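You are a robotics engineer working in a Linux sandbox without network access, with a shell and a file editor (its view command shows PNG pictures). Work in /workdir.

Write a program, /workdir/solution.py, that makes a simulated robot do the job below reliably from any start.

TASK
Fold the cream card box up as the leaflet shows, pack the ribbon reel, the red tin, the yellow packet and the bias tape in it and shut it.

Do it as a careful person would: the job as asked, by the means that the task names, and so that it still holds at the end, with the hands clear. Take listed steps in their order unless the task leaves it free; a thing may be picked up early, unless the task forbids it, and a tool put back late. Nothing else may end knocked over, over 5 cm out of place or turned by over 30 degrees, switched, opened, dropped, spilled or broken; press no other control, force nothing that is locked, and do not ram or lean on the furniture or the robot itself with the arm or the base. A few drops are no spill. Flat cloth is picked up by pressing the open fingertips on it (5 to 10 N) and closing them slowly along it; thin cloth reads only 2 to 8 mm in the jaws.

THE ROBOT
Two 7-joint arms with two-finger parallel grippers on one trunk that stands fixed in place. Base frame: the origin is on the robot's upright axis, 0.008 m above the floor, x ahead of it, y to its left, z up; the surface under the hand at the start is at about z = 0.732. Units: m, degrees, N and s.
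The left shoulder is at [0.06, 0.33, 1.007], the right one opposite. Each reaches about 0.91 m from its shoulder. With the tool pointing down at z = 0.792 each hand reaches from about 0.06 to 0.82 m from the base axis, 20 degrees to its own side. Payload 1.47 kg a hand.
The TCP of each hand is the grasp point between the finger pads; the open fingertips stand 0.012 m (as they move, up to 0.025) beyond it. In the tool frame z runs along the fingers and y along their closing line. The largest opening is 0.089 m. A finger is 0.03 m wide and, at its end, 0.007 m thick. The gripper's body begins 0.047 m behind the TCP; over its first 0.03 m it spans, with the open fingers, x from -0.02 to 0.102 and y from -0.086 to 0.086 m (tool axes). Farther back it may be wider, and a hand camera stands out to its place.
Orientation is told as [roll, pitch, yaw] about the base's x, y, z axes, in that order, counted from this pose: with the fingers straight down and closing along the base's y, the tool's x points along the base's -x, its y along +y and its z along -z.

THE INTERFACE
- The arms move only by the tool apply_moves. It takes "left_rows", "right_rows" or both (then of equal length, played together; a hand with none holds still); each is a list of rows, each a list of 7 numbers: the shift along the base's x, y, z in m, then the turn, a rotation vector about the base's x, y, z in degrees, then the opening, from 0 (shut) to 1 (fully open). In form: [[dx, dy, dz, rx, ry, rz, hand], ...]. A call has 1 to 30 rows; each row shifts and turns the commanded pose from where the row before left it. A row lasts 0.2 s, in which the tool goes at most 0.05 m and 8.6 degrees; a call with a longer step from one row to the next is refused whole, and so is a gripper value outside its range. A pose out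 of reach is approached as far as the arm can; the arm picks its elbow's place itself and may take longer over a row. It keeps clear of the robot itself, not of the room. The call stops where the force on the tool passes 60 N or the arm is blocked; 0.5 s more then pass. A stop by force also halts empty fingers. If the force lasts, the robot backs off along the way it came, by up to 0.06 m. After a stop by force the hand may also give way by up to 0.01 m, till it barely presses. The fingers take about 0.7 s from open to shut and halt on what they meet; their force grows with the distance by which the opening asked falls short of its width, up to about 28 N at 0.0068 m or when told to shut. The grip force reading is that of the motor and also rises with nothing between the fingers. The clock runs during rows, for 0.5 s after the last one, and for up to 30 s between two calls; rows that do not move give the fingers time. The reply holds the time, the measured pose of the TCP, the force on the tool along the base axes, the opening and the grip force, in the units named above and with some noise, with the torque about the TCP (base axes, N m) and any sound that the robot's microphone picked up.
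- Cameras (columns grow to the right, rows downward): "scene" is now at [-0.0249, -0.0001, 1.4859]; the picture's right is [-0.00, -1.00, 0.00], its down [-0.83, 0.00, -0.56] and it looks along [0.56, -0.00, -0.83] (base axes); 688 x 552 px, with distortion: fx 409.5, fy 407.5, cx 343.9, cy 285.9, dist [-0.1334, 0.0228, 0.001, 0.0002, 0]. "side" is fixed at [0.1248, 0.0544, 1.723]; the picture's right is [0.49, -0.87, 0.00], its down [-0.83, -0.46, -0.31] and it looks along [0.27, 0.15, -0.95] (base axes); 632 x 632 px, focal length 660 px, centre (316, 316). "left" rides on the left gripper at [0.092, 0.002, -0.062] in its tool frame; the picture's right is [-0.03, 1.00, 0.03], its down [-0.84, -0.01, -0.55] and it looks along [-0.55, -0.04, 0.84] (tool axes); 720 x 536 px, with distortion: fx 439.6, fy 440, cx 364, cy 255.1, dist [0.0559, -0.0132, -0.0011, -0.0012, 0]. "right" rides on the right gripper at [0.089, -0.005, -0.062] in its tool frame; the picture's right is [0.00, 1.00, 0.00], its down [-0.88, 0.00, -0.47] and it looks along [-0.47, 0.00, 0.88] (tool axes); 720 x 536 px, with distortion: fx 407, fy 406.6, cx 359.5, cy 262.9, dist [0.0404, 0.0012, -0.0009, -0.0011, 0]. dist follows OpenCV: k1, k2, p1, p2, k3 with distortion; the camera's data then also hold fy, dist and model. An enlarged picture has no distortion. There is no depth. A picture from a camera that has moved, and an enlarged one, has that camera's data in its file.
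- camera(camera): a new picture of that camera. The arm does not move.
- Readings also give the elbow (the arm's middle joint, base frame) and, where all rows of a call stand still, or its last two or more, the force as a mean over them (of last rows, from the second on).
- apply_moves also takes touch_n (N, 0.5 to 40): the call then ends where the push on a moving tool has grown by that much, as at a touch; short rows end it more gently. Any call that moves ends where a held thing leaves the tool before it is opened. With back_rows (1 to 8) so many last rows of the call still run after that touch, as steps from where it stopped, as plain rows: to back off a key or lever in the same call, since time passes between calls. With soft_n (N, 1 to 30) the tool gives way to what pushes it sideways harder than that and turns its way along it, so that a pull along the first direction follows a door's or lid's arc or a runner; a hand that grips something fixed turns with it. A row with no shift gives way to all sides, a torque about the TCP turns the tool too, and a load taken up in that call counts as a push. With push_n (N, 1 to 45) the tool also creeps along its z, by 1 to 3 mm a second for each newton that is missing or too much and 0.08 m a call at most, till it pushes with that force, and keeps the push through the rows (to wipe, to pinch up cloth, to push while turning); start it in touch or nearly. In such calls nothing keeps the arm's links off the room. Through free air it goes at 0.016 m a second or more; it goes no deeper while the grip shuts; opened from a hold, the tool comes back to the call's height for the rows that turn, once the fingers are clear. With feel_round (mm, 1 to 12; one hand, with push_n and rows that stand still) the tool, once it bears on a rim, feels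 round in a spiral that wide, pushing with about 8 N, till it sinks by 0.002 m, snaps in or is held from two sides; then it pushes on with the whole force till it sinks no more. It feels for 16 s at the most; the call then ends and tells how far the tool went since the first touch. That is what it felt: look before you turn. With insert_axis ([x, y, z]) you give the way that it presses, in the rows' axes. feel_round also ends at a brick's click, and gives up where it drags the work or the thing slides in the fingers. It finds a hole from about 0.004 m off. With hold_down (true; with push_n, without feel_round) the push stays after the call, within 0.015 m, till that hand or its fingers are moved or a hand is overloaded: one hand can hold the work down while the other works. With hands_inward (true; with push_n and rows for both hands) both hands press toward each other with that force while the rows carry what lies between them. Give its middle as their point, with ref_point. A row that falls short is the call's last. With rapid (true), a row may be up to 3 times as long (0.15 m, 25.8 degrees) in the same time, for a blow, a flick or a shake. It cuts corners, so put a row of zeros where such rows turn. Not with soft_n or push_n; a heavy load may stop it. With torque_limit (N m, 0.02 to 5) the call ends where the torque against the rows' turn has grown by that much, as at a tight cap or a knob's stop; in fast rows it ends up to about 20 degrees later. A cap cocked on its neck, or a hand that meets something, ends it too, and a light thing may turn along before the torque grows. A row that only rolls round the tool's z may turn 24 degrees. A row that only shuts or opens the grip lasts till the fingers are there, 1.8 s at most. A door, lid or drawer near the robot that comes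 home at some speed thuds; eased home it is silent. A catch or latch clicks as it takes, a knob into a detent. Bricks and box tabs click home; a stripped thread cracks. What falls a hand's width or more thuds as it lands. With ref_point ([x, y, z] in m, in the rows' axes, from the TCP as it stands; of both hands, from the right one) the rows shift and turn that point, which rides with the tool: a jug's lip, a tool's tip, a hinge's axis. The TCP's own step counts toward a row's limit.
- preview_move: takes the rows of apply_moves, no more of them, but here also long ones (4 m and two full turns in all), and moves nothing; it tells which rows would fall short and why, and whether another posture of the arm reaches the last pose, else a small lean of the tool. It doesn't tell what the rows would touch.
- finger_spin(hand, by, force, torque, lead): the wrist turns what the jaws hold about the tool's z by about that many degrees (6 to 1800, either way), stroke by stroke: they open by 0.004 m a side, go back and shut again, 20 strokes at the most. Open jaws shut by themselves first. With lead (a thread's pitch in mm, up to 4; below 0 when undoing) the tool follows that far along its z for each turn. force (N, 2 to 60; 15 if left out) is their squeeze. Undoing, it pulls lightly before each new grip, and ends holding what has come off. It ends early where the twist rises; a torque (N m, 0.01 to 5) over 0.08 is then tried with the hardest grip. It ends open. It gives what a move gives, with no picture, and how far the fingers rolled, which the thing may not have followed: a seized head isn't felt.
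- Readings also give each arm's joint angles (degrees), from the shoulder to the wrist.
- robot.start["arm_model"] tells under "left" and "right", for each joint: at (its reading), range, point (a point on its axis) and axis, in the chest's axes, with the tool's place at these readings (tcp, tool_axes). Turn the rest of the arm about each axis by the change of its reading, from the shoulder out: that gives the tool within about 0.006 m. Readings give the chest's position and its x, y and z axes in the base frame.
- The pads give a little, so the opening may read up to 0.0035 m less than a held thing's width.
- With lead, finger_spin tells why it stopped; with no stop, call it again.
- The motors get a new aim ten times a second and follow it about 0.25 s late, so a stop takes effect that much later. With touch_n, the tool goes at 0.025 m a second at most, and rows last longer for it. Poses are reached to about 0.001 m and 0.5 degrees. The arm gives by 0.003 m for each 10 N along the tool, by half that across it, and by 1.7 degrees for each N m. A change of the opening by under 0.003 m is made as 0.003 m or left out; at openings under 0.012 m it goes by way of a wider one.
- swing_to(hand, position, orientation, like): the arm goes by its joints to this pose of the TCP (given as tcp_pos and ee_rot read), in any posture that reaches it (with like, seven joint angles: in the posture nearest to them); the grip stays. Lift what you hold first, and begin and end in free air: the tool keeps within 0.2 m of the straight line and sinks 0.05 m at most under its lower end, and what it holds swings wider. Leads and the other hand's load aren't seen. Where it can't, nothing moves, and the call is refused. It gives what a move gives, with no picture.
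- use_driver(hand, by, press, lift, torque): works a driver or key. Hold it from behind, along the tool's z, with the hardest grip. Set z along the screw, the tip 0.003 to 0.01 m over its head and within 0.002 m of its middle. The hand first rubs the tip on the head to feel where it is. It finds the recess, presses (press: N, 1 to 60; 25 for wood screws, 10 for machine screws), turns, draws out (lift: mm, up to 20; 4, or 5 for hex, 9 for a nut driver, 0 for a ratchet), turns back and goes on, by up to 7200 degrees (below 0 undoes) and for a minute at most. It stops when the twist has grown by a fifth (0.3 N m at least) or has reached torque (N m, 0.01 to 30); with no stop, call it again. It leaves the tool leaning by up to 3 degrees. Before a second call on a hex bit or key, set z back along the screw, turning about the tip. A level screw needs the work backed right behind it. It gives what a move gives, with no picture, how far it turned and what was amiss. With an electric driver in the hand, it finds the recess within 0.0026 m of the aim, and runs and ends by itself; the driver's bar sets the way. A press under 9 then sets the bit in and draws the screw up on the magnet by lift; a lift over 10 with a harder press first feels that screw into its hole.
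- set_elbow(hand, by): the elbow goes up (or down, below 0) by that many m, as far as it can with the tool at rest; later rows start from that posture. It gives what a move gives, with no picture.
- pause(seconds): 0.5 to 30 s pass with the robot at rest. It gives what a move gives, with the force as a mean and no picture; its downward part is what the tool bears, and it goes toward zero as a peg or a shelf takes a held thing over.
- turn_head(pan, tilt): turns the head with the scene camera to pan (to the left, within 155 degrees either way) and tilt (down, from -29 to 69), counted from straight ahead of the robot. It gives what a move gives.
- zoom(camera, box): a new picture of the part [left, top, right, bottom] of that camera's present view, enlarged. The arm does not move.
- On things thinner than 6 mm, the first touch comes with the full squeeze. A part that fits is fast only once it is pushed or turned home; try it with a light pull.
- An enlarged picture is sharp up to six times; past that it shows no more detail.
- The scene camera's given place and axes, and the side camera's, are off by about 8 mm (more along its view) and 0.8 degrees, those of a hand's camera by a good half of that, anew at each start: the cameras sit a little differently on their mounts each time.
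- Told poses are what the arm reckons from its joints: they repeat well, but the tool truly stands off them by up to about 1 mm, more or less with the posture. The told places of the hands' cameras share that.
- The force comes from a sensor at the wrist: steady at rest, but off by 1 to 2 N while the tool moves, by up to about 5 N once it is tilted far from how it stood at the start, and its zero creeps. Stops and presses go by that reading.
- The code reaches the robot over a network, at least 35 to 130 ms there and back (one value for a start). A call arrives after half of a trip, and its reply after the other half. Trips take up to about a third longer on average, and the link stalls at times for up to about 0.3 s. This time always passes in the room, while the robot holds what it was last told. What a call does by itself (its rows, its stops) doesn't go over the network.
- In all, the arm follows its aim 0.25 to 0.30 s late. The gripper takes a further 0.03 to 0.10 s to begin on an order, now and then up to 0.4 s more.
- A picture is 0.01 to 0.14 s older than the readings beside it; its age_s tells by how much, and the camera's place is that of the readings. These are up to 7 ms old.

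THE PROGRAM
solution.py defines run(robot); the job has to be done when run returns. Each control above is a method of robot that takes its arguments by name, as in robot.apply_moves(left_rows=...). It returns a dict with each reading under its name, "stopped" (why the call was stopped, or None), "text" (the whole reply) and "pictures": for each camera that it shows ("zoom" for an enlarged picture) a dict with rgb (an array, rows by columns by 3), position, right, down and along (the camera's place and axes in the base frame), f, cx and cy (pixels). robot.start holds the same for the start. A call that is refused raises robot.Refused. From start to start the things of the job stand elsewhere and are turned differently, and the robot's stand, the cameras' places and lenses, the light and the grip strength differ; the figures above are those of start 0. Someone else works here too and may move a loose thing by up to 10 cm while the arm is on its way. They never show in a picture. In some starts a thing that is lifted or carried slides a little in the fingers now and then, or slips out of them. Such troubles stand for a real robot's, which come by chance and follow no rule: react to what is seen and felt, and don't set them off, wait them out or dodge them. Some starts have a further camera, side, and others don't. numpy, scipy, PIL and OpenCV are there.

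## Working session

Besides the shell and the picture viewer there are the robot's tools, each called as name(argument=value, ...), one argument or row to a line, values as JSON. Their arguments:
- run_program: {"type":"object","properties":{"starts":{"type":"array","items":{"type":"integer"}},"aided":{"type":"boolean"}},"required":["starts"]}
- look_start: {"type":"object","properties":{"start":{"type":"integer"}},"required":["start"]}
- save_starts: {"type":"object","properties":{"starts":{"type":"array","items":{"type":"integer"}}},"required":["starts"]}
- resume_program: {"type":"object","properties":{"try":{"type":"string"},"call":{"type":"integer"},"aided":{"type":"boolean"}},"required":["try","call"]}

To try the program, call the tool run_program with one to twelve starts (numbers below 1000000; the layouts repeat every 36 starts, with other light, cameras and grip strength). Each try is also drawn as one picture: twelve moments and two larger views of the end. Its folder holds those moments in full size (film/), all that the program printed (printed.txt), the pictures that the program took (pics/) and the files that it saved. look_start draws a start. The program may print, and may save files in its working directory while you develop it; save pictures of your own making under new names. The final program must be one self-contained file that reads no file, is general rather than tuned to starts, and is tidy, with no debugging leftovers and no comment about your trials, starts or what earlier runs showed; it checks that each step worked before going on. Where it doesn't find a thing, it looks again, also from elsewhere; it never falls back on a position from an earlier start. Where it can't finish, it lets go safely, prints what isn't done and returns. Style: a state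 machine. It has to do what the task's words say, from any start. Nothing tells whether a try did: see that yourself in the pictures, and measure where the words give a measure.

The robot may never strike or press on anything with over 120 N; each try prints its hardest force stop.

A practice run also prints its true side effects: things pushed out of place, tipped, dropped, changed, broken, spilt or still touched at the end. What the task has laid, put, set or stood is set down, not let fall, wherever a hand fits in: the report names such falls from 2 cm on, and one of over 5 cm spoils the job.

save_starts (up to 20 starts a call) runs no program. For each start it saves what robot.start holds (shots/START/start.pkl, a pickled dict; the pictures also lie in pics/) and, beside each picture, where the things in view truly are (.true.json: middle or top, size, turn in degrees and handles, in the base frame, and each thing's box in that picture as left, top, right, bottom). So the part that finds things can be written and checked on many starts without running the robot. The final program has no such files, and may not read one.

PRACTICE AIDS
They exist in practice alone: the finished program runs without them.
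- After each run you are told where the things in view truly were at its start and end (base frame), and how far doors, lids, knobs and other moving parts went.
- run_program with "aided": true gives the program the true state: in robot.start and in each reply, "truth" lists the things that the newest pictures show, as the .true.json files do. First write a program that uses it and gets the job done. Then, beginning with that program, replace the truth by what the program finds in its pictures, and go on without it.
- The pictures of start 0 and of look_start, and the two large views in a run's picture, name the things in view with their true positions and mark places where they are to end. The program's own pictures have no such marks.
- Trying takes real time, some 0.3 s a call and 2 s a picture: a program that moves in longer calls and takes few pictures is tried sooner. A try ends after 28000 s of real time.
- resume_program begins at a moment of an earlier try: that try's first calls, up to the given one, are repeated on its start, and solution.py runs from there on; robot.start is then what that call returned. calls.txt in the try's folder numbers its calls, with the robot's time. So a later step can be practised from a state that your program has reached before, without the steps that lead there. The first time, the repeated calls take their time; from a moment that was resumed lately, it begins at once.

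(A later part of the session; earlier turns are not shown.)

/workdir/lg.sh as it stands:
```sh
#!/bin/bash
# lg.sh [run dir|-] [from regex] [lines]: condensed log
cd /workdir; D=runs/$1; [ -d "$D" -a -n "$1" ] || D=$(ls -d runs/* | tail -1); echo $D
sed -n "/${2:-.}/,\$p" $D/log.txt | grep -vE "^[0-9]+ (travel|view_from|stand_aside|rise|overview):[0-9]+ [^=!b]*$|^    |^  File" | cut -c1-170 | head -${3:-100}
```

```bash
cd /workdir && ls && wc -l src/*.py && cat build.sh && ./lg.sh 187_start1161 "sprang open" 80
```

```text
bak
build.sh
dev
last.sh
lastn.sh
lat.sh
lg.sh
lg2.sh
lg3.sh
lg4.sh
m.png
m2.png
mont.py
pics
runs
shots
solution.py
src
start0
summ.py
  147 src/a_model.py
  337 src/b_vision.py
  251 src/c_arms.py
  125 src/d_plan.py
  185 src/e_eyes.py
  748 src/f_job.py
 1793 total
#!/bin/bash
# build.sh [final] | build.sh [resume "RUN:CALL RUN:CALL ..."] [extra python]
cd /workdir; cat src/*.py > solution.py
[ "$1" = final ] && exit
cat dev/trace.py >> solution.py
if [ "$1" = resume ]; then python3 -c "
import pickle
R=[]
for a in '$2'.split():
    r,c=a.split(':'); R.append({**pickle.load(open(f'runs/{r}/D.pkl','rb'))['states'][int(c)],'n':int(c)})
print('RESUME=',repr(R))" >> solution.py; shift 2; fi
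echo "$1" >> solution.py; python3 -c "import solution"
runs/187_start1161
Setback in shutting the lid: the lid sprang open.
365 work_free:708  l(-0.0,251.3,249.7) w88.8 F(0.2,-0.1,0.1)
366 work_free:709  l(-0.0,251.3,249.7) w88.8 F(0.2,-0.2,0.0)
367 let_go:1155  l(-0.0,271.5,249.7) w88.8 F(-0.3,-0.2,0.0)
368 work_free:708  r(-0.9,-61.1,177.7) w88.8 F(-0.7,-0.3,0.4)
369 work_free:709  r(-0.9,-61.0,177.6) w88.8 F(-0.8,-0.3,0.4)
370 let_go:1155  r(-0.8,-81.5,248.2) w88.8 F(-1.0,-0.2,0.6)
373 head_view:887 camera
374 head_view:890 zoom
  # sight_box 431.3,36.8,737.0,5.3 n233 share 0.52 doubt 1.9 err(-1.1,2.3,-0.3)
== shut call 374 t 764.9
375 travel:716  r(-0.5,-130.8,177.4) w88.8 F(-0.1,-0.2,0.8) box(-1.1,2.3,-0.3,0.0)
  # sight_box 430.7,39.1,737.0,5.2 n153 share 0.85 doubt 0.9 err(-0.7,-0.0,-0.2)
377 travel:716  r(0.4,-68.6,110.1) w0.0 F(-0.9,-0.6,1.0) box(-0.7,-0.0,-0.2,0.0)
379 hold:1175  r(-0.9,-67.0,64.7) w0.0 F(-3.4,-1.9,20.9)
380 bear:626  r(-0.9,-67.3,64.7) w0.0 F(-1.2,-1.2,22.5)
383 tip_lid:1765  l(0.2,60.1,77.5) w88.8 F(-0.4,1.1,0.3) B=82 L=54
384 tip_lid:1765  l(0.3,55.6,77.5) w89.2 F(0.1,2.2,0.8) EBr=96 EBl=95 L=59 !touch
385 take_stop:680 pause l(0.1,55.8,76.4) w88.8 F(-0.1,0.8,-0.1) r(-1.2,-68.0,65.2) w0.0 F(-1.2,-2.0,2.5) EBr=92 EBl=92
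386 take_stop:688  r(-1.3,-67.1,64.7) w0.0 F(-1.5,-1.9,25.1)
Setback in shutting the lid: the lid met something on its way down.
387 work_free:708  l(0.1,55.8,76.6) w88.8 F(0.1,0.5,0.0)
388 work_free:709  l(0.1,56.4,100.9) w88.8 F(0.0,0.4,-0.3) B=77 L=56
389 let_go:1155  l(0.5,76.4,251.9) w88.8 F(0.0,0.1,-0.2) L=46
390 unload:1191  r(-0.9,-67.2,65.1) w0.0 F(-3.4,-2.1,5.4)
391 work_free:708  r(-3.7,-69.3,64.8) w0.0 F(-0.2,-0.8,2.8)
392 work_free:709  r(-3.8,-68.7,89.9) w0.0 F(-0.6,-0.1,0.9)
393 let_go:1155  r(-4.1,-89.2,240.9) w0.0 F(-1.1,-0.0,0.8) EBr=90 B=50
396 head_view:887 camera
397 head_view:890 zoom
  # sight_box 431.3,37.0,737.0,5.3 n229 share 0.52 doubt 1.9 err(-1.1,2.1,-0.3)
== shut call 397 t 811.1
398 travel:716  r(-0.1,-130.2,177.6) w88.8 F(-0.8,-0.5,0.9) box(-1.1,2.1,-0.3,0.0)
  # sight_box 430.5,39.5,737.0,5.2 n156 share 0.87 doubt 0.9 err(-0.6,-0.4,-0.2)
400 travel:716  r(-0.6,-67.7,110.2) w0.0 F(-0.6,-0.3,1.3) box(-0.6,-0.4,-0.2,0.0)
402 hold:1175  r(-2.0,-66.6,65.1) w0.0 F(-3.4,-1.5,21.8)
403 bear:626  r(-2.1,-67.0,65.1) w0.0 F(-1.1,-0.7,23.2)
406 tip_lid:1765  l(-0.6,60.6,77.3) w88.8 F(0.5,0.8,0.2) B=81 L=56
407 tip_lid:1765  l(-0.9,60.2,76.5) w88.8 F(-0.3,1.8,-0.1) EBr=95 EBl=95 L=58 !touch
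408 take_stop:680 pause l(-0.7,60.0,76.7) w88.8 F(-0.4,1.2,0.0) r(-2.0,-67.6,65.4) w0.0 F(-1.8,-2.0,2.6)
409 take_stop:688  r(-2.2,-66.8,64.9) w0.0 F(-2.4,-2.5,23.0) EBr=92 EBl=94
Setback in shutting the lid: the lid met something on its way down.
410 work_free:708  l(-0.3,61.3,77.0) w88.8 F(-0.5,0.4,0.1) EBl=92
411 work_free:709  l(-0.5,61.5,101.8) w88.8 F(0.0,0.4,-0.3) B=75 L=54 Wl=92
412 let_go:1155  l(-0.8,81.3,252.4) w88.8 F(-0.3,0.1,-0.3) L=46
413 unload:1191  r(-1.7,-66.6,65.4) w0.0 F(-4.5,-2.2,6.0)
414 work_free:708  r(-5.0,-67.8,65.4) w0.0 F(1.1,-0.7,3.7)
415 work_free:709  r(-6.0,-68.0,90.4) w0.0 F(-0.9,-0.7,0.6)
416 let_go:1155  r(-6.2,-88.9,240.6) w0.0 F(-0.9,-0.7,0.1) B=50
419 head_view:887 camera
420 head_view:890 zoom
  # sight_box 431.5,37.0,737.0,5.2 n229 share 0.51 doubt 1.9 err(-1.3,2.2,-0.2)
== shut call 420 t 856.7
421 travel:716  r(-1.0,-130.9,177.4) w88.8 F(-1.1,-0.6,0.6) box(-1.3,2.2,-0.2,0.0)
  # sight_box 430.7,39.4,737.0,5.2 n153 share 0.87 doubt 0.9 err(-0.7,-0.4,-0.2)
423 travel:716  r(-1.1,-67.3,110.1) w0.0 F(-1.1,-0.7,0.8) box(-0.7,-0.4,-0.2,0.0)
425 hold:1175  r(-2.4,-66.5,64.8) w0.0 F(-4.2,-2.8,23.7)
426 bear:626  r(-2.4,-66.7,64.8) w0.0 F(-0.9,-0.9,22.3)
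429 tip_lid:1765  l(0.1,60.1,78.2) w88.8 F(-0.2,1.2,0.9) B=82 L=54
430 tip_lid:1765  l(0.1,56.6,76.5) w88.8 F(-0.2,1.6,0.2) EBr=96 EBl=96 L=59 !touch
431 take_stop:680 pause l(-0.0,56.6,76.6) w88.8 F(0.2,1.6,0.2) r(-2.3,-67.4,65.4) w0.0 F(-1.5,-1.9,2.7)
432 take_stop:688  r(-2.3,-66.6,64.9) w0.0 F(-4.0,-1.9,23.6)
Setback in shutting the lid: the lid met something on its way down.
Not done: shutting the lid.
433 work_free:708  l(0.3,57.8,76.9) w88.8 F(-0.5,0.2,0.5) EBr=92 EBl=93
434 work_free:709  l(-0.3,58.1,101.3) w88.8 F(0.2,0.2,-0.1) B=76 L=56
435 let_go:1155  l(-0.1,78.2,251.8) w88.8 F(0.1,0.1,0.0) Sl=90 L=46
436 unload:1191  r(-1.5,-67.4,65.4) w0.0 F(-4.8,-2.2,5.9)
437 work_free:708  r(-5.7,-69.8,64.4) w0.0 F(-0.7,-1.2,1.9)
438 work_free:709  r(-6.1,-69.5,89.7) w0.0 F(-1.2,-0.8,0.7)
439 let_go:1155  r(-6.4,-89.9,240.3) w0.0 F(-1.0,-1.3,0.7) EBl=90 B=50
END Sr=90 Sl=90 EFr=90 EFl=90 EBr=92 EBl=90 F=90 T=81 I=98 B=50 L=46 Wr=92 Wl=92 Fl=48
```

```bash
cd /workdir && cat src/f_job.py | sed -n 1,420p
```

```text
# ---------------------------------------------------------------- the job

WALL_TOP = 57
WALLS = {0: 86.5, 180: 86.5, -90: 78}
EAR_SPLAY = -17
SET_TIME = 8
CREASE_TORQUE = 210
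RIM_LOAD, RIM_LEAN = 22, 38
TABS = 2
PINCHED = 1.2
SQUEEZE = 4
SLOTS = {REEL: (30, 34), TIN: (-35, 39), PACKET: (37, -31), TAPE: (-39, -26)}


class State(Enum):
    SURVEY = "finding the blank and the items"
    PLACE_BLANK = "laying the blank within reach"
    SIDES = "folding up the sides"
    BACK_EARS = "folding in the back ears"
    FRONT_EARS = "folding in the front ears"
    FRONT_WALL = "folding up the front wall"
    INNER_WALL = "rolling the inner wall into its slots"
    PLACE_TRAY = "bringing the lid within reach"
    WINGS = "folding up the lid's wings"
    FLAP = "folding up the lid's flap"
    BACK_WALL = "folding up the back wall and the lid"
    PACK = "packing the items"
    SHUT = "shutting the lid"
    DONE = "done"


SLIP_PRONE = (State.SIDES, State.FRONT_WALL, State.WINGS, State.FLAP, State.PACK)
RETRIES = {state: 10 if state in SLIP_PRONE else 4 for state in State}


class Job:
    """The state machine: each state's method does a step, checks it and names the next state."""

    def __init__(self, robot):
        self.arms = Arms(robot)
        self.bench = Bench(self.arms)
        self.state = State.SURVEY
        self.setbacks = Counter()
        self.seats, self.widths = {}, {}
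        self.shunned = {name: [] for name in SLOTS}
        self.slots = {name: itertools.cycle([(u, v), (0.88 * u, 0.88 * v)]) for name, (u, v) in SLOTS.items()}
        self.tried, self.placed = set(), set()
        self.rim = -67.5

    @property
    def box(self):
        return self.bench.box

    @property
    def effort(self):
        """Creases are pressed harder when a step is tried again."""
        return 1 + 0.15 * min(self.setbacks[self.state], 2)

    @property
    def make_do(self):
        """When packing has gone wrong often, an item may lie anywhere in the box, also on another."""
        return self.setbacks[State.PACK] > 4

    def run(self):
        upset = False
        try:
            while self.state is not State.DONE and self.setbacks[self.state] <= RETRIES[self.state]:
                try:
                    if upset:
                        self.recover()
                    self.state, upset = getattr(self, self.state.name.lower())(), False
                except Setback as setback:
                    print(f"Setback in {self.state.value}: {setback}.")
                    self.setbacks[self.state] += 1
                    upset = True
        finally:
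            self.finish()

    def recover(self):
        self.let_go()
        if self.state is State.SURVEY:
            self.bench.turn_head()
        else:
            self.bench.find_again()

    def finish(self):
        if self.arms.cracks:
            print("A crack was heard: something may be damaged.")
        if self.state is State.DONE:
            print("The box is folded, packed and shut.")
            return
        states = list(State)
        print("Not done:", "; ".join(state.value for state in states[states.index(self.state):-1]) + ".")
        with contextlib.suppress(Setback):
            self.let_go()

    def let_go(self):
        """Set down what is held and draw the hands up and apart, the one that holds the box last."""
        if self.arms.carrying:
            self.set_down()
        for hand in sorted(HANDS, key=lambda hand: hand in self.seats):
            self.unload(hand)
            if PINCHED < self.arms.pose(hand).opening < 15:
                self.arms.move(hand, [self.arms.aim[hand]._replace(opening=40)], settle=3)
            self.arms.work_free(hand, self.box.z + 110)
            above = self.arms.aim[hand].no_lower_than(self.box.z + 260)
            above = above._replace(position=within_reach(hand, above.position, UPRIGHT_REACH))
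            self.arms.move(hand, [above.shifted(20 * heading(self.box.yaw + FACING[hand]))], pace=20)
            self.arms.resync(hand)

    # ------------------------------------------------------------ shared moves

    def travel(self, hand, goal):
        self.arms.travel(hand, goal, self.box.z + CLEAR_HEIGHT)

    def against(self, hand, pose, force):
        return self.arms.against(hand, pose, self.box.vector(force))

    def force(self, hand):
        return self.arms.force(hand) @ turn(UP, self.box.yaw)

    def hold(self, hand, v, lean, load, height):
        """Press the box down with shut fingers on its middle line, leaning away from the other hand."""
        tip = Tip(self.box, FACING[hand], SHUT, lean * heading(FACING[hand]))
        seat = tip.at((0, v, height + 13 * sin(lean)))
        self.travel(hand, seat.shifted(5 * UP))
        self.seats[hand] = seat
        self.arms.move(hand, [self.against(hand, seat, load * UP)], pace=5, settle=2)

    def off_seat(self, hand):
        return (self.arms.pose(hand).position - self.seats[hand].position) @ turn(UP, self.box.yaw)

    def check_seat(self, hand):
        if abs(self.off_seat(hand)[2]) > 4:
            raise Setback("the holding hand is not on the box")

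    def brace(self, hand, force):
        """Press on the seat, ready for the sideways push of the other hand."""
        self.check_seat(hand)
        self.arms.bear(hand, self.box.vector(force))

    def unload(self, hand):
        if hand in self.seats:
            self.arms.move(hand, [self.seats.pop(hand)], pace=5, settle=2)

    def pin(self, hand, v, lean, watch):
        """Hold the box with one hand while the other watches that it is where it should be."""
        self.bench.locate(OTHER[hand], watch)
        aimed_at = self.box.point((0, v, 0))
        self.hold(hand, v, lean, 18, CARD)
        self.brace(hand, 36 * UP)
        self.bench.locate(OTHER[hand], watch)
        if span(self.box.point((0, v, 0)) - aimed_at) > 8:
            raise Setback("the box moved before it was held")

    def withdraw(self, hand, v):
        self.unload(hand)
        self.travel(hand, Tip(self.box, FACING[hand]).at((0, v, CLEAR_HEIGHT)))

    # ------------------------------------------------------------ folding

    def pry(self, hand, pad, hinge, outward, length, angle):
        """Push a pad on a flat panel's edge, toward its crease, and swing it up by friction.

        The crease then keeps the edge high enough for a finger to get under it.
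        Where the pad slips off, it pushes harder.  A panel that yields to the push is up already.
        """
        def at(radius, height, push=0, support=0):
            return self.against(hand, pad.at(hinge + radius * outward + height * UP),
                                push * outward + support * UP)

        def swung(a):
            bend = min(a / 15, 1) * CREASE_TORQUE / length
            return at((length - 1) * cos(a), base + (length - 1) * sin(a),
                      extra + squeeze * cos(a) + bend * sin(a), squeeze * sin(a) - bend * cos(a))

        self.travel(hand, at(length + 6, 5))
        for squeeze, load in ((15, 36), (18, 40), (21, 44)):
            self.arms.move(hand, [at(length + 6, 0, 0, 4), at(length + 2, 0, 1, 4)], pace=3)
            self.brace(OTHER[hand], load * UP - squeeze / 2 * outward)
            extra, table = 0, min(0, pad.where(self.arms.pose(hand))[2])
            for _ in range(2):
                self.arms.move(hand, [at(length - 1, table, squeeze + extra, 4)], pace=3, settle=2)
                extra += np.clip(squeeze - self.force(hand) @ outward, -5, 5)
            lifted = self.force(hand) @ outward < 7
            if not lifted:
                base = pad.where(self.arms.pose(hand))[2]
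                self.arms.move(hand, [swung(a) for a in range(0, angle + 1, 4)])
                lifted = self.force(hand) @ outward > 2
            self.arms.move(hand, [at((length + 3) * cos(0.8 * angle), (length + 3) * sin(0.8 * angle)),
                                  at(length + 6, length * sin(0.4 * angle))])
            if lifted:
                return
        raise Setback("the pad slips off the card's edge")

    def fold_up(self, name, along, length, overfold=None):
        """Stand a panel up with the left hand.  An overfold (angle, force) makes it stay upright."""
        panel = PANELS[name]
        outward = heading(panel.outward)
        facing = 0 if panel.outward == 90 else 90
        hinge = np.array([*panel.hinge, 0]) + along * heading(facing)
        pad = Tip(self.box, facing, OPEN, 3 * outward, OPEN / 2 * sin(facing - panel.outward))
        pitch = 15 * heading(facing) if overfold else UPRIGHT
        lever = length - 12

        def at(radius, height, pitched=0):
            return pad.at(hinge + radius * outward + height * UP, lean=pad.lean + pitched * pitch)

        def on_face(a, gap=0):
            return at(lever * cos(a) + 1.5 * sin(a), 1.5 + gap + lever * sin(a) - 1.5 * cos(a), 1)

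        flat = name not in self.bench.folds
        if flat:
            self.pry(LEFT, pad, hinge, outward, length, 48)
        else:
            self.travel(LEFT, at(length + 6, 15))
        unloaded = self.force(LEFT)
        self.arms.move(LEFT, [at(length + 5, length * sin(18) - 12)]
                       + [at((length - 6) * cos(a), (length - 6) * sin(a) - 10) for a in (20, 30, 40)]
                       + [at(length * cos(a) - 3, length * sin(a) - 10.5, (a - 40) / 50)
                          for a in range(50, 91, 10)], settle=2)
        if flat and (self.force(LEFT) - unloaded) @ outward < 1.3:
            raise Setback("the panel did not come up")
        self.bench.folds.setdefault(name, SPRUNG)
        if overfold:
            top, press = overfold
            self.arms.move(LEFT, [self.against(LEFT, on_face(a), np.interp(a, (133, top), (5, press * self.effort))
                                               * (sin(a) * outward - cos(a) * UP))
                                  for a in (100, 110, 120, 128, *np.linspace(134, top, 4))], settle=2)
            self.arms.call("pause", seconds=SET_TIME)
            self.arms.move(LEFT, [on_face(a, 2) for a in range(top, 59, -10)])
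            self.brace(RIGHT, 36 * UP)
        else:
            self.arms.move(LEFT, [at(length, 35)])

    def fold_ear(self, hand, su, sv):
        """Sweep an ear round its corner and pinch it against its side, so that it stays in.

        That makes the side sag, so the outer finger stands it upright again.
        """
        tip = Tip(self.box, FACING[hand])

        def at(inward, beyond, opening, height=22):
            return tip.at((su * (86.5 - inward), sv * (78.2 + beyond), height), opening=opening)

        self.travel(hand, at(-52, 55, SHUT, 9))
        self.arms.move(hand, [at(44 * sin(a) - 14, 44 * cos(a) + 16, SHUT, 9 + 8 * sin(a))
                              for a in range(0, 79, 13)], pace=10, settle=2)
        self.arms.move(hand, [at(20, 25, 20), at(10, 25, 40)] + [at(0, 25, 60)] * 3 + [at(0, -30, 60)],
                       pace=10, settle=2)
        self.arms.move(hand, [at(0, -30, opening) for opening in (45, 30, 20, 12)], settle=2)
        self.arms.move(hand, [at(0, -30, opening) for opening in (30, 45, 60, 80, 80)]
                       + [at(36, -30, 80, 40), at(40, -30, 80, 40)], pace=8, settle=2)
        self.arms.move(hand, [at(34, -30, 80, 42), at(34, -30, 80, 100)], pace=20)

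    def survey(self):
        self.bench.survey()
        return State.PLACE_BLANK

    def place_blank(self):
        place = self.make_room(TRAY_STAGE, LID_STAGE)
        if place != self.box:
            self.withdraw(RIGHT, -200)
            self.bench.locate(LEFT, 130)
            self.carry_blank(place)
            self.bench.locate(LEFT, 130)
            self.check_place(place)
        return State.SIDES

    def sides(self):
        self.withdraw(RIGHT, -200)
        self.pin(RIGHT, -30, 29, watch=130)
        for su in (FAR, NEAR):
            if self.bench.folds.get(("side", su), 0) < 80:
                self.fold_up(("side", su), 16, 53.2, overfold=(146, 17))
                self.bench.folds.update({("ear", su, sv): EAR_SPLAY for sv in (BACK, FRONT)})
                self.bench.check_fold(("side", su), 80, LEFT, 130)
        return State.BACK_EARS

    def back_ears(self):
        if RIGHT not in self.seats:
            self.pin(RIGHT, -30, 29, watch=130)
        self.fold_ears(LEFT, BACK)
        self.withdraw(RIGHT, -200)
        return State.FRONT_EARS

    def front_ears(self):
        self.hold_for_front()
        self.fold_ears(RIGHT, FRONT)
        return State.FRONT_WALL

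    def fold_ears(self, hand, sv):
        for su in (FAR, NEAR):
            if self.bench.folds.get(("ear", su, sv), 0) < 80:
                self.fold_ear(hand, su, sv)
                self.bench.check_fold(("ear", su, sv), 80, hand, 130 * sv)

    def hold_for_front(self):
        if LEFT not in self.seats:
            self.pin(LEFT, 45, 20, watch=-130)

    def front_wall(self):
        """Raise the front wall; it is too long to pry, so its last panel is pried first."""
        self.hold_for_front()
        outward = heading(-90)
        pad = Tip(self.box, 0, OPEN, 3 * outward, OPEN / 2)

        def at(radius, angle, drop):
            return pad.at((0, -81.5 - radius * cos(angle), radius * sin(angle) - drop))

        self.pry(RIGHT, pad, 138 * outward, outward, 54.2, 56)
        self.bench.folds["inner"] = 20
        self.arms.move(RIGHT, [at(116, 0, -2)] * 2 + [at(103, a, 12) for a in range(10, 81, 5)], settle=2)
        loaded = self.force(RIGHT)
        self.arms.move(RIGHT, [at(116, a, 0) for a in (60, 45, 30)], settle=2)
        if (loaded - self.force(RIGHT)) @ (cos(30) * outward + sin(30) * UP) < 0.7:
            raise Setback("the front wall did not come up")
        self.bench.folds.update(front=25, rim=3)
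        return State.INNER_WALL

    def inner_wall(self):
        self.hold_for_front()
        if self.bench.folds["inner"] < 45:
            self.roll_wall()
            self.latch_wall(NEAR)
        elif self.arms.clicks < TABS:
            self.roll_wall_again()
            self.latch_wall(FAR)
        self.withdraw(LEFT, 200)
        return State.PLACE_TRAY

    def low_finger(self, v, height, push=0, press=0, side=NEAR):
        """Pose of the open right hand, canted to one side so that its other finger clears the walls."""
        finger = Tip(self.box, 9 * side - 90, OPEN, 32 * heading(90 - 81 * side), -48 * side)
        return self.against(RIGHT, finger.at((8 * side, v, height)), (0, push, press))

    def roll_wall(self):
        """Push the front wall upright, fold its rim, and roll its inner part down behind the ears."""
        def rolling(edge, rim, inner, lever):
            """The fingertip's back or front edge on the inner wall, with the creases at these angles."""
            slope, force = rim + inner, CREASE_TORQUE / (lever + 5)
            return self.low_finger(-81.5 + 6.7 * sin(rim) + lever * sin(slope) - 1.5 * cos(slope) - 15 * edge,
                                   56.6 + 6.7 * cos(rim) + lever * cos(slope) + 1.5 * sin(slope),
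                                   -force * cos(slope - 15), force * sin(slope - 15))

        self.travel(RIGHT, self.low_finger(-220, 28))
        self.arms.move(RIGHT, [self.low_finger(-98 - 90 * cos(a), 3 + 90 * sin(a)) for a in range(20, 71, 10)]
                       + [self.low_finger(-98, 84)] + [rolling(BACK, a, 48, 16) for a in (15, 25, 35)],
                       pace=10, settle=2)
        if np.linalg.norm(self.force(RIGHT)) < 1.5:
            raise Setback("the finger missed the wall")
        self.bench.folds.update(front=45, rim=10, inner=25)
        self.arms.move(RIGHT, [rolling(BACK, 38, 52, 16), rolling(FRONT, 40, 52, 14)]
                       + [rolling(FRONT, *step) for step in np.linspace((42, 58, 43), (50, 116, 40), 7)], pace=4)
        self.bench.folds.update(front=51, rim=30, inner=66)

    def roll_wall_again(self):
        """Worked creases are limp, so one finger holds the wall upright while the other rolls."""
        def straddle(heel, toe):
            gap = np.subtract(toe, heel)
            return Tip(self.box, 0, span(gap), bearing(gap) * heading(-90)).at((0, *(heel + gap / 2)))

        def pivot(angle):
            lean = np.interp(angle, (30, 54), (0, 32)) * heading(90 - angle)
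            return Tip(self.box, -angle, OPEN, lean, -48).at((angle / 10, 12 * sin(angle) - 73, 20))

        heels = [(-146, 22), (-140, 8)] + [(-83 - 44 * cos(a), 44 * sin(a)) for a in range(15, 91, 15)]
        path = [straddle(heel, heel + OPEN * heading(32)[:2]) for heel in heels]
        path += [straddle(*tips) for tips in np.linspace([(-85, 43), (-13, 88)], [(-84, 36), (-44, 62)], 10)]
        self.travel(RIGHT, path[0])
        self.brace(LEFT, (0, -7, 42))
        self.arms.move(RIGHT, path, pace=5, settle=4)
        self.arms.move(RIGHT, [straddle((-83, 40 - slope / 10), (-77 + 36 * sin(slope), 57 + 36 * cos(slope)))
                               for slope in range(100, 166, 5)], settle=2)
        self.arms.move(RIGHT, [straddle((-73 - opening, 22), (-73, 22)) for opening in range(12, 89, 5)]
                       + [pivot(angle) for angle in range(0, 82, 6)])

    def latch_wall(self, side):
        """Keep the inner wall in with the low finger and press the rim with the other, till both tabs click."""
        def bear_on(*steps, settle):
            self.arms.move(RIGHT, [self.low_finger(-60, *step, side) for step in steps], pace=2, settle=settle)

        try:
            self.brace(LEFT, (0, -7, 38))
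            bear_on((20, 9, 0), settle=2)
            if self.force(RIGHT)[1] < 1.5:
                raise Setback("the inner wall got away from the finger")
            if self.force(RIGHT)[2] > 12:
                raise Setback("the inner wall is caught on a side")
            self.bench.folds["rim"] = 38
            bear_on((20, max(9, 22 - self.force(RIGHT)[1]), 0), settle=2)
            bear_on((13, 11, 0), settle=3)
            for push in (13, 15, 17):
                if self.arms.clicks < TABS:
                    bear_on((9, push, 7), settle=3)
                    bear_on((8, push - 1, 30), (7, push - 4, 42), settle=10)
            self.arms.move(RIGHT, [self.low_finger(-59, 9, side=side)], pace=5)
            if self.arms.clicks < TABS:
                raise Setback("the tabs did not click into their slots")
            self.bench.folds.update(front=90, rim=90, inner=90)
        finally:
            self.arms.move(RIGHT, [self.low_finger(-55, 20, side=side),
                                   unstretched(RIGHT, self.low_finger(-50, 70, side=side))], pace=5)

    def place_tray(self):
        place = self.make_room(LID_STAGE)
        if place != self.box:
            self.bench.locate(RIGHT, -130)
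            self.draw_tray(place)
            self.bench.locate(RIGHT, -130)
            self.check_place(place)
        return State.WINGS

    def wings(self):
        self.pin(RIGHT, 168, 29, watch=310)
        for su in (FAR, NEAR):
            if self.bench.folds.get(("wing", su), 0) < 85:
                self.fold_up(("wing", su), 214, 45, overfold=(151, 5))
```

```bash
cd /workdir && cat src/f_job.py | sed -n 420,750p
```

```text
                self.fold_up(("wing", su), 214, 45, overfold=(151, 5))
                self.bench.check_fold(("wing", su), 85, LEFT, 310)
        self.unload(RIGHT)
        return State.FLAP

    def flap(self):
        """The flap is left springy, so that it will bear on the front wall and keep the lid shut."""
        self.pin(RIGHT, 146, 25, watch=310)
        self.fold_up("flap", 0, 45)
        self.withdraw(RIGHT, -100)
        return State.BACK_WALL

    def back_wall(self):
        """The back wall and the lid spring back far enough to leave room for packing."""
        self.bench.locate(RIGHT, -130)
        self.hold(RIGHT, -31, 24, 18, CARD)
        self.brace(RIGHT, 36 * UP)
        if self.bench.folds.get("back", 0) < 15:
            self.pull_lid()
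        self.push_lid()
        self.withdraw(RIGHT, -100)
        self.bench.check_lid()
        return State.PACK

    def pull_lid(self):
        """Pinch the flap and lift it with the lid drawn taut, so that it is the back wall's crease that gives."""
        def at(angle, flap, opening, pull=0):
            radial = np.array([0, cos(angle), sin(angle)])
            tip = Tip(self.box, 0, opening, max(0, angle - 45) * heading(-90))
            return self.against(LEFT, tip.at((0, 81.6, 45 * sin(flap) - 26) + 206 * radial), -pull * radial)

        self.travel(LEFT, at(0, 45, OPEN))
        self.arms.move(LEFT, [at(0, flap, 90 * cos(flap)) for flap in range(36, 91, 6)], settle=3)
        if self.arms.pose(LEFT).opening < PINCHED:
            raise Setback("the flap is not in the fingers")
        self.arms.move(LEFT, [at(angle, 90, SHUT, 4) for angle in range(0, 67, 3)], settle=5)
        self.arms.move(LEFT, [at(angle, 90, SHUT) for angle in range(65, 29, -5)], settle=2)
        self.arms.move(LEFT, [at(30, 90, 50)], settle=3)
        self.bench.folds["back"] = 20
        self.arms.rise(LEFT, self.box.z + 210)

    def push_lid(self):
        """Push the lid from behind till the back wall stands, and then some way over."""
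        def at(radius, angle):
            tip = Tip(self.box, FACING[LEFT], SHUT, 29 * heading(90))
            return tip.at((0, 96 + radius * cos(angle), radius * sin(angle) - 7))

        self.arms.travel(LEFT, at(240, 12), self.box.z + 210)
        self.arms.move(LEFT, [at(180, angle) for angle in range(15, 91, 5)] + [at(172, 114)], pace=12, settle=10)
        self.bench.folds.update(back=42, lid=14)
        self.arms.move(LEFT, [at(175, 70), at(220, 40)], pace=15)

    # ------------------------------------------------------------ moving the box

    def make_room(self, *stages):
        """Choose the box's place for the first stage, and park the items that are in its way."""
        bench, moves, start = self.bench, [], self.box
        for stage in stages:
            place = choose_place(stage, start, bench.room, bench.items.values())
            moves.append((stage, start, place))
            start = place
        clear = np.min([clearance(*move, WORKSPACE.xy) for move in moves], axis=0)
        for name in SLOTS:
            item = bench.items[name]
            if clearance(*moves[0], item.centre) < item.length / 2 + 5:
                self.arms.stand_aside(LEFT)
                self.park(name, self.pick(name), clear)
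        return moves[0][2]

    def way_to(self, place):
        steps = max(span(np.subtract(place, self.box)) / 8, abs(place.yaw - self.box.yaw) / 2, 1)
        return [self.box.toward(place, share) for share in np.linspace(0, 1, int(steps) + 2)[1:]]

    def check_place(self, place):
        if span(np.subtract(place, self.box)) > 15 or abs(place.yaw - self.box.yaw) > 5:
            raise Setback("the box did not follow the hand")

    def carry_blank(self, place):
        """Clamp the flat blank lightly between a pad of each hand, edge to edge, and slide it."""
        edges = {LEFT: np.array([-123, 138.1, 0]), RIGHT: np.array([-83, -192.2, 0])}
        outward = {hand: heading(FACING[hand]) for hand in HANDS}
        pads = {hand: Tip(self.box, 0, OPEN, 3 * outward[hand], -OPEN / 2 * outward[hand][1]) for hand in HANDS}

        def play(steps, **options):
            self.arms.move_both({hand: [
                self.arms.against(hand, pads[hand].at(edges[hand] + gap * outward[hand] + height * UP, frame=box),
                                  box.vector(push * outward[hand] + support * UP))
                for box, gap, height, push, support in steps] for hand in HANDS}, **options)

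        for hand in HANDS:
            self.travel(hand, pads[hand].at(edges[hand] + 5 * outward[hand] + 6 * UP))
        # The edge is only just higher than a pad's end, so each hand feels the table for itself.
        play([(self.box, 5, 0, 0, 5)], pace=3, settle=2)
        edges = {hand: edge + UP * pads[hand].where(self.arms.pose(hand)) for hand, edge in edges.items()}
        play([(self.box, 2, 0, 1, 3), (self.box, -1, 0, 3, 3)], pace=3, settle=2)
        for lift, support in ((0, 3), (1.2, 0), (1, 0)):
            edges = {hand: pads[hand].where(self.arms.pose(hand)) for hand in HANDS}
            play([(self.box, 0, lift, 5.5, support)], settle=3)
        way = self.way_to(place)
        for first in range(0, len(way), 6):
            if min(self.force(hand) @ outward[hand] for hand in HANDS) < 1.5:
                raise Setback("the blank is not between the pads")
            play([(box, 0, 0.5, 5.5, 0) for box in way[first:first + 6]], settle=2)
            self.bench.box = way[first:first + 6][-1]
        play([(place, 0, 0.5, 0, 0), (place, 4, 0.5, 0, 0), (place, 5, 12, 0, 0)], pace=4)

    def draw_tray(self, place):
        """Take the tray by its front wall and slide it."""
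        tip, grip = Tip(self.box, 0, 6), (0, -78, 35)
        self.travel(RIGHT, tip.at(grip, opening=40))
        self.arms.move(RIGHT, [tip.at(grip)], settle=4)
        if self.arms.pose(RIGHT).opening < 6.5:
            self.arms.move(RIGHT, [tip.at(grip, opening=40)], settle=2)
            raise Setback("the front wall is not in the fingers")
        self.arms.move(RIGHT, [tip.at(grip, frame=box) for box in self.way_to(place)], settle=1)
        self.bench.box = place
        self.arms.move(RIGHT, [tip.at(grip, frame=place, opening=40)], settle=2)

    # ------------------------------------------------------------ moving the items

    def plan_grasp(self, name, former=None):
        bench = self.bench
        return choose_grasp(bench.items[name], bench.others(name), bench.room, bench.from_obstacles,
                            bench.from_walls, self.shunned[name], former)

    def home_in(self, name):
        """Hover over an item, till it is seen to lie right under the fingers."""
        bench, grasp = self.bench, None
        view = bench.view_from(RIGHT, bench.items[name].centre + 120 * UP, self.plan_grasp(name).facing)
        for _ in range(5):
            seen = name in bench.measure_items(view)
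            if not seen:
                self.shunned[name] += [grasp.facing] if grasp else []
                bench.spot_items(bench.overview(), [name])
            grasp = self.plan_grasp(name, grasp)
            hover, aim = grasp.at(bench.items[name].centre + 60 * UP), self.arms.aim[RIGHT]
            if seen and np.linalg.norm(hover.position - aim.position) < 4 and abs(wrap(hover.facing - aim.facing)) < 8:
                return grasp
            self.travel(RIGHT, hover)
            view = bench.view(RIGHT)
        raise Setback(f"the {name} cannot be seen from close by")

    def pick(self, name):
        """Take an item; a soft one keeps a slight dent, so no grip goes deeper than the one before."""
        grasp = self.home_in(name)
        sides = name, grasp.width > self.bench.items[name].width
        width = max(self.widths.get(sides, 0), grasp.width - HALO.get(name, 0))
        self.widths[sides] = self.take(name, grasp, width, grasp.width - 11)
        return grasp

    def take(self, name, grasp, width, narrowest):
        """Come down round an item and shut the fingers step by step till they hold it; give its width."""
        low = grasp.at(self.bench.items[name].centre)
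        if self.arms.move(RIGHT, [low], pace=5, touch_n=7):
            self.shunned[name] += [grasp.facing, grasp.facing + 180]
            raise Setback(f"the fingers met something beside the {name}")
        # A deep squeeze crushes a packet, and so does a faint one: jaws that stall just short drive on hard.
        while width > narrowest:
            self.arms.move(RIGHT, [low._replace(opening=width + slack) for slack in (2, 2, 2, -SQUEEZE)], settle=3)
            if self.arms.grip(RIGHT) > (8 if name in ROUND else 3.5):
                self.arms.carrying = True
                self.shunned[name].clear()
                return width
            width = min(self.arms.pose(RIGHT).opening, width - 1.5)
        self.arms.move(RIGHT, [low], settle=2)
        raise Setback(f"the {name} is not in the fingers")

    def carry(self, name, grasp, spot, facing):
        """Carry the held item low, but over the box's walls, to a spot, and set it down.

        If it meets something on its way down, it is taken back.
        """
        item, start, path = self.bench.items[name], self.arms.aim[RIGHT], []
        goal = grasp._replace(facing=facing, opening=start.opening).at(spot)
        for pose in [start] * 2 + self.arms.track(RIGHT, [goal], 20, 8):
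            over_box = outside([(90, -85, 335)], self.box, pose.position) < item.length / 2 + 45
            path.append(pose.shifted(UP * (WALL_TOP + 12 if over_box and "front" in self.bench.folds else 32)))
        self.arms.move(RIGHT, path, pace=20, settle=1)
        if self.arms.grip(RIGHT) < 1:
            raise Setback(f"the {name} slipped out of the fingers")
        self.arms.move(RIGHT, [goal.shifted(-4 * UP)], pace=5, touch_n=4)
        if self.arms.pose(RIGHT).position[2] > goal.position[2] + (25 if self.make_do else 13):
            self.bench.note_obstacle(spot)
            self.arms.move(RIGHT, path[-1:] + path[::-1], pace=20, settle=1)
            raise Setback(f"the {name} met something on its way down")
        self.release()
        self.bench.items[name] = item._replace(centre=spot, yaw=item.yaw + facing - grasp.facing)

    def set_down(self):
        """If the item is still in the fingers, lower it till it stands on something, and leave it."""
        aim = self.arms.aim[RIGHT]
        self.arms.carrying = False
        if self.arms.grip(RIGHT) >= 1:
            self.arms.move(RIGHT, [aim.shifted((self.box.z - aim.position[2]) * UP)], pace=5, touch_n=4)
            self.release()

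    def release(self):
        """Open just enough to leave the item, and rise."""
        self.arms.carrying = False
        loose = self.arms.aim[RIGHT]._replace(opening=self.arms.pose(RIGHT).opening + 9)
        self.arms.move(RIGHT, [loose], settle=3)
        self.arms.move(RIGHT, [loose.shifted(70 * UP)], pace=20)

    def parking_spot(self, name, clear=None):
        """A free spot on the table, clear of the box's way or else of its present place."""
        bench = self.bench
        if clear is None:
            clear = clearance(LID_STAGE, self.box, self.box, WORKSPACE.xy)
        return choose_parking(bench.items[name], bench.others(name), bench.room, clear, bench.from_obstacles)

    def park(self, name, grasp, clear=None):
        """Set the held item down on a free spot, turned so that it is easy to take again."""
        spot, yaw = self.parking_spot(name, clear), self.bench.items[name].yaw
        spin = 0 if name in ROUND else wrap(bearing(spot - SHOULDER[RIGHT]) - 90 - yaw, 180)
        self.carry(name, grasp, spot, allowed_facing(RIGHT, spot, grasp.facing + spin))

    def lay_flat(self, name):
        """If an item has fallen upright against a wall, take it by its flanks and tip it over on the table."""
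        middle = self.bench.middle_of(name)
        if middle is None or middle[2] < ITEM_HEIGHT + 6:
            return
        beyond, side = max((heading(side) @ middle - wall, side) for side, wall in WALLS.items())
        if abs(beyond) > 35:
            return
        away = side + 180 * (beyond < 0)
        centre = self.box.point(middle * (1, 1, 0) + max(0, 23 - abs(beyond)) * heading(away))
        item = self.bench.items[name] = self.bench.items[name]._replace(centre=centre)
        space = 2 * (52 - abs(middle @ heading(side + 90))) if beyond < 0 else OPEN
        opening, height = np.clip(space, item.width + 9, item.length + 18), min(middle[2] - 2, 38)
        grasp = Grasp(allowed_facing(RIGHT, centre, self.box.yaw + away), 0, item.width, opening, height)
        self.travel(RIGHT, grasp.at(centre + 60 * UP))
        self.take(name, grasp, opening - 2, 16)
        spot = self.parking_spot(name)
        self.carry(name, grasp._replace(pitch=-35, height=height - 12), spot, bearing(spot - SHOULDER[RIGHT]))

    def is_packed(self, name):
        """Whether an item was set down in the box and lies clear of where the wings and the flap will go."""
        if name not in self.placed and not self.make_do:
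            return False
        item = self.bench.items[name]
        lining, _ = along_outline(np.array([(80, -67, 0), (80, 76, 0), (-80, 76, 0), (-80, -67, 0)]))
        return self.bench.in_box(item) and item.distance(self.box.point(lining)).min() > 0

    def pack(self):
        """Move one item; the state comes again till a look into the box shows all four."""
        bench = self.bench
        seen = bench.measure_items(bench.locate(RIGHT, -60))
        unsure = [name for name in SLOTS if self.is_packed(name) and name not in seen]
        if unsure:
            bench.spot_items(bench.overview(), unsure)
        name = next((name for name in SLOTS if not self.is_packed(name)), None)
        if name is None:
            return State.SHUT
        self.placed.discard(name)
        if name in self.tried:
            self.lay_flat(name)
        self.tried.add(name)
        grasp = self.pick(name)
        if grasp.pitch or grasp.width > bench.items[name].width:
            self.park(name, grasp)
        else:
            self.carry(name, grasp, self.box.point((*next(self.slots[name]), CARD)), self.box.yaw + FACING[RIGHT])
            self.placed.add(name)
        return State.PACK

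    # ------------------------------------------------------------ shutting

    def shut(self):
        """The left hand tips the lid over and lowers it while the right tucks the flap in."""
        self.hold_rim()
        self.tip_lid()
        self.tuck_flap()
        self.press_lid()
        if self.bench.measure_items(self.bench.view_over(RIGHT, -60)):
            raise Setback("the lid sprang open")
        for hand in HANDS:
            self.arms.stand_aside(hand)
        return State.DONE

    def hold_rim(self):
        """Hold the box by the front wall's narrow rim; where the fingers slide off, aim the other way."""
        self.bench.locate(RIGHT, -130)
        for _ in range(3):
            self.hold(RIGHT, self.rim, RIM_LEAN, RIM_LOAD, WALL_TOP)
            if abs(self.off_seat(RIGHT)[2]) < 2.5:
                self.brace(RIGHT, RIM_LOAD * UP)
            if abs(self.off_seat(RIGHT)[2]) < 2.5:
                return
            slid = self.box.point(self.off_seat(RIGHT))
            self.unload(RIGHT)
            self.bench.locate(RIGHT, -130)
            self.rim -= 2.5 * np.sign(self.box.local(slid)[1])
        raise Setback("the fingers slide off the front wall")

    def astride(self, lean, v=89, height=44):
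        """Pose of the left hand with one finger behind the back wall and the other on the lid."""
        return Tip(self.box, 0, OPEN, lean * heading(90), -OPEN / 2).at((0, v, height))

    def tip_lid(self):
        self.travel(LEFT, self.astride(62, 290))
        if self.arms.move(LEFT, [self.astride(62), self.astride(38)], pace=8, swivel=3, settle=3, touch_n=10):
            raise Setback("the lid met something on its way down")
        self.check_seat(RIGHT)

    def tuck_flap(self):
        """With the left hand astride the back corner, the right is free to push the flap in."""
        def tip(v, height, lean=0):
            return Tip(self.box, FACING[RIGHT], SHUT, lean * heading(90)).at((0, v, height))

        self.unload(RIGHT)
        self.arms.move(RIGHT, [tip(-69, 72, -RIM_LEAN), tip(-150, 72, -RIM_LEAN)])
        self.arms.move(LEFT, [self.astride(25)], swivel=3, settle=3)
        self.arms.move(RIGHT, [tip(-140, 78, 12)])
        self.arms.move(RIGHT, [tip(-116, 76, 12), tip(-98, 65, 8), tip(-78, 63), tip(-77, 58)], pace=5, settle=2)
        self.bench.folds["lid"] = 43
        self.arms.move(LEFT, [self.astride(13)], swivel=1, settle=2)
        self.arms.move(RIGHT, [tip(-165, 70)])
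        self.arms.move(LEFT, [self.astride(16, 100, 60), self.astride(20, 210, 117), self.astride(0, 295, 250)])

    def press_lid(self):
        tip = Tip(self.box, FACING[RIGHT])
        self.travel(RIGHT, tip.at((0, -50, 80)))
        self.arms.move(RIGHT, [tip.at((0, -50, WALL_TOP - 3))], pace=5, settle=10)
        if self.force(RIGHT)[2] > 10:
            raise Setback("the lid does not go down")


def run(robot):
    Job(robot).run()
```

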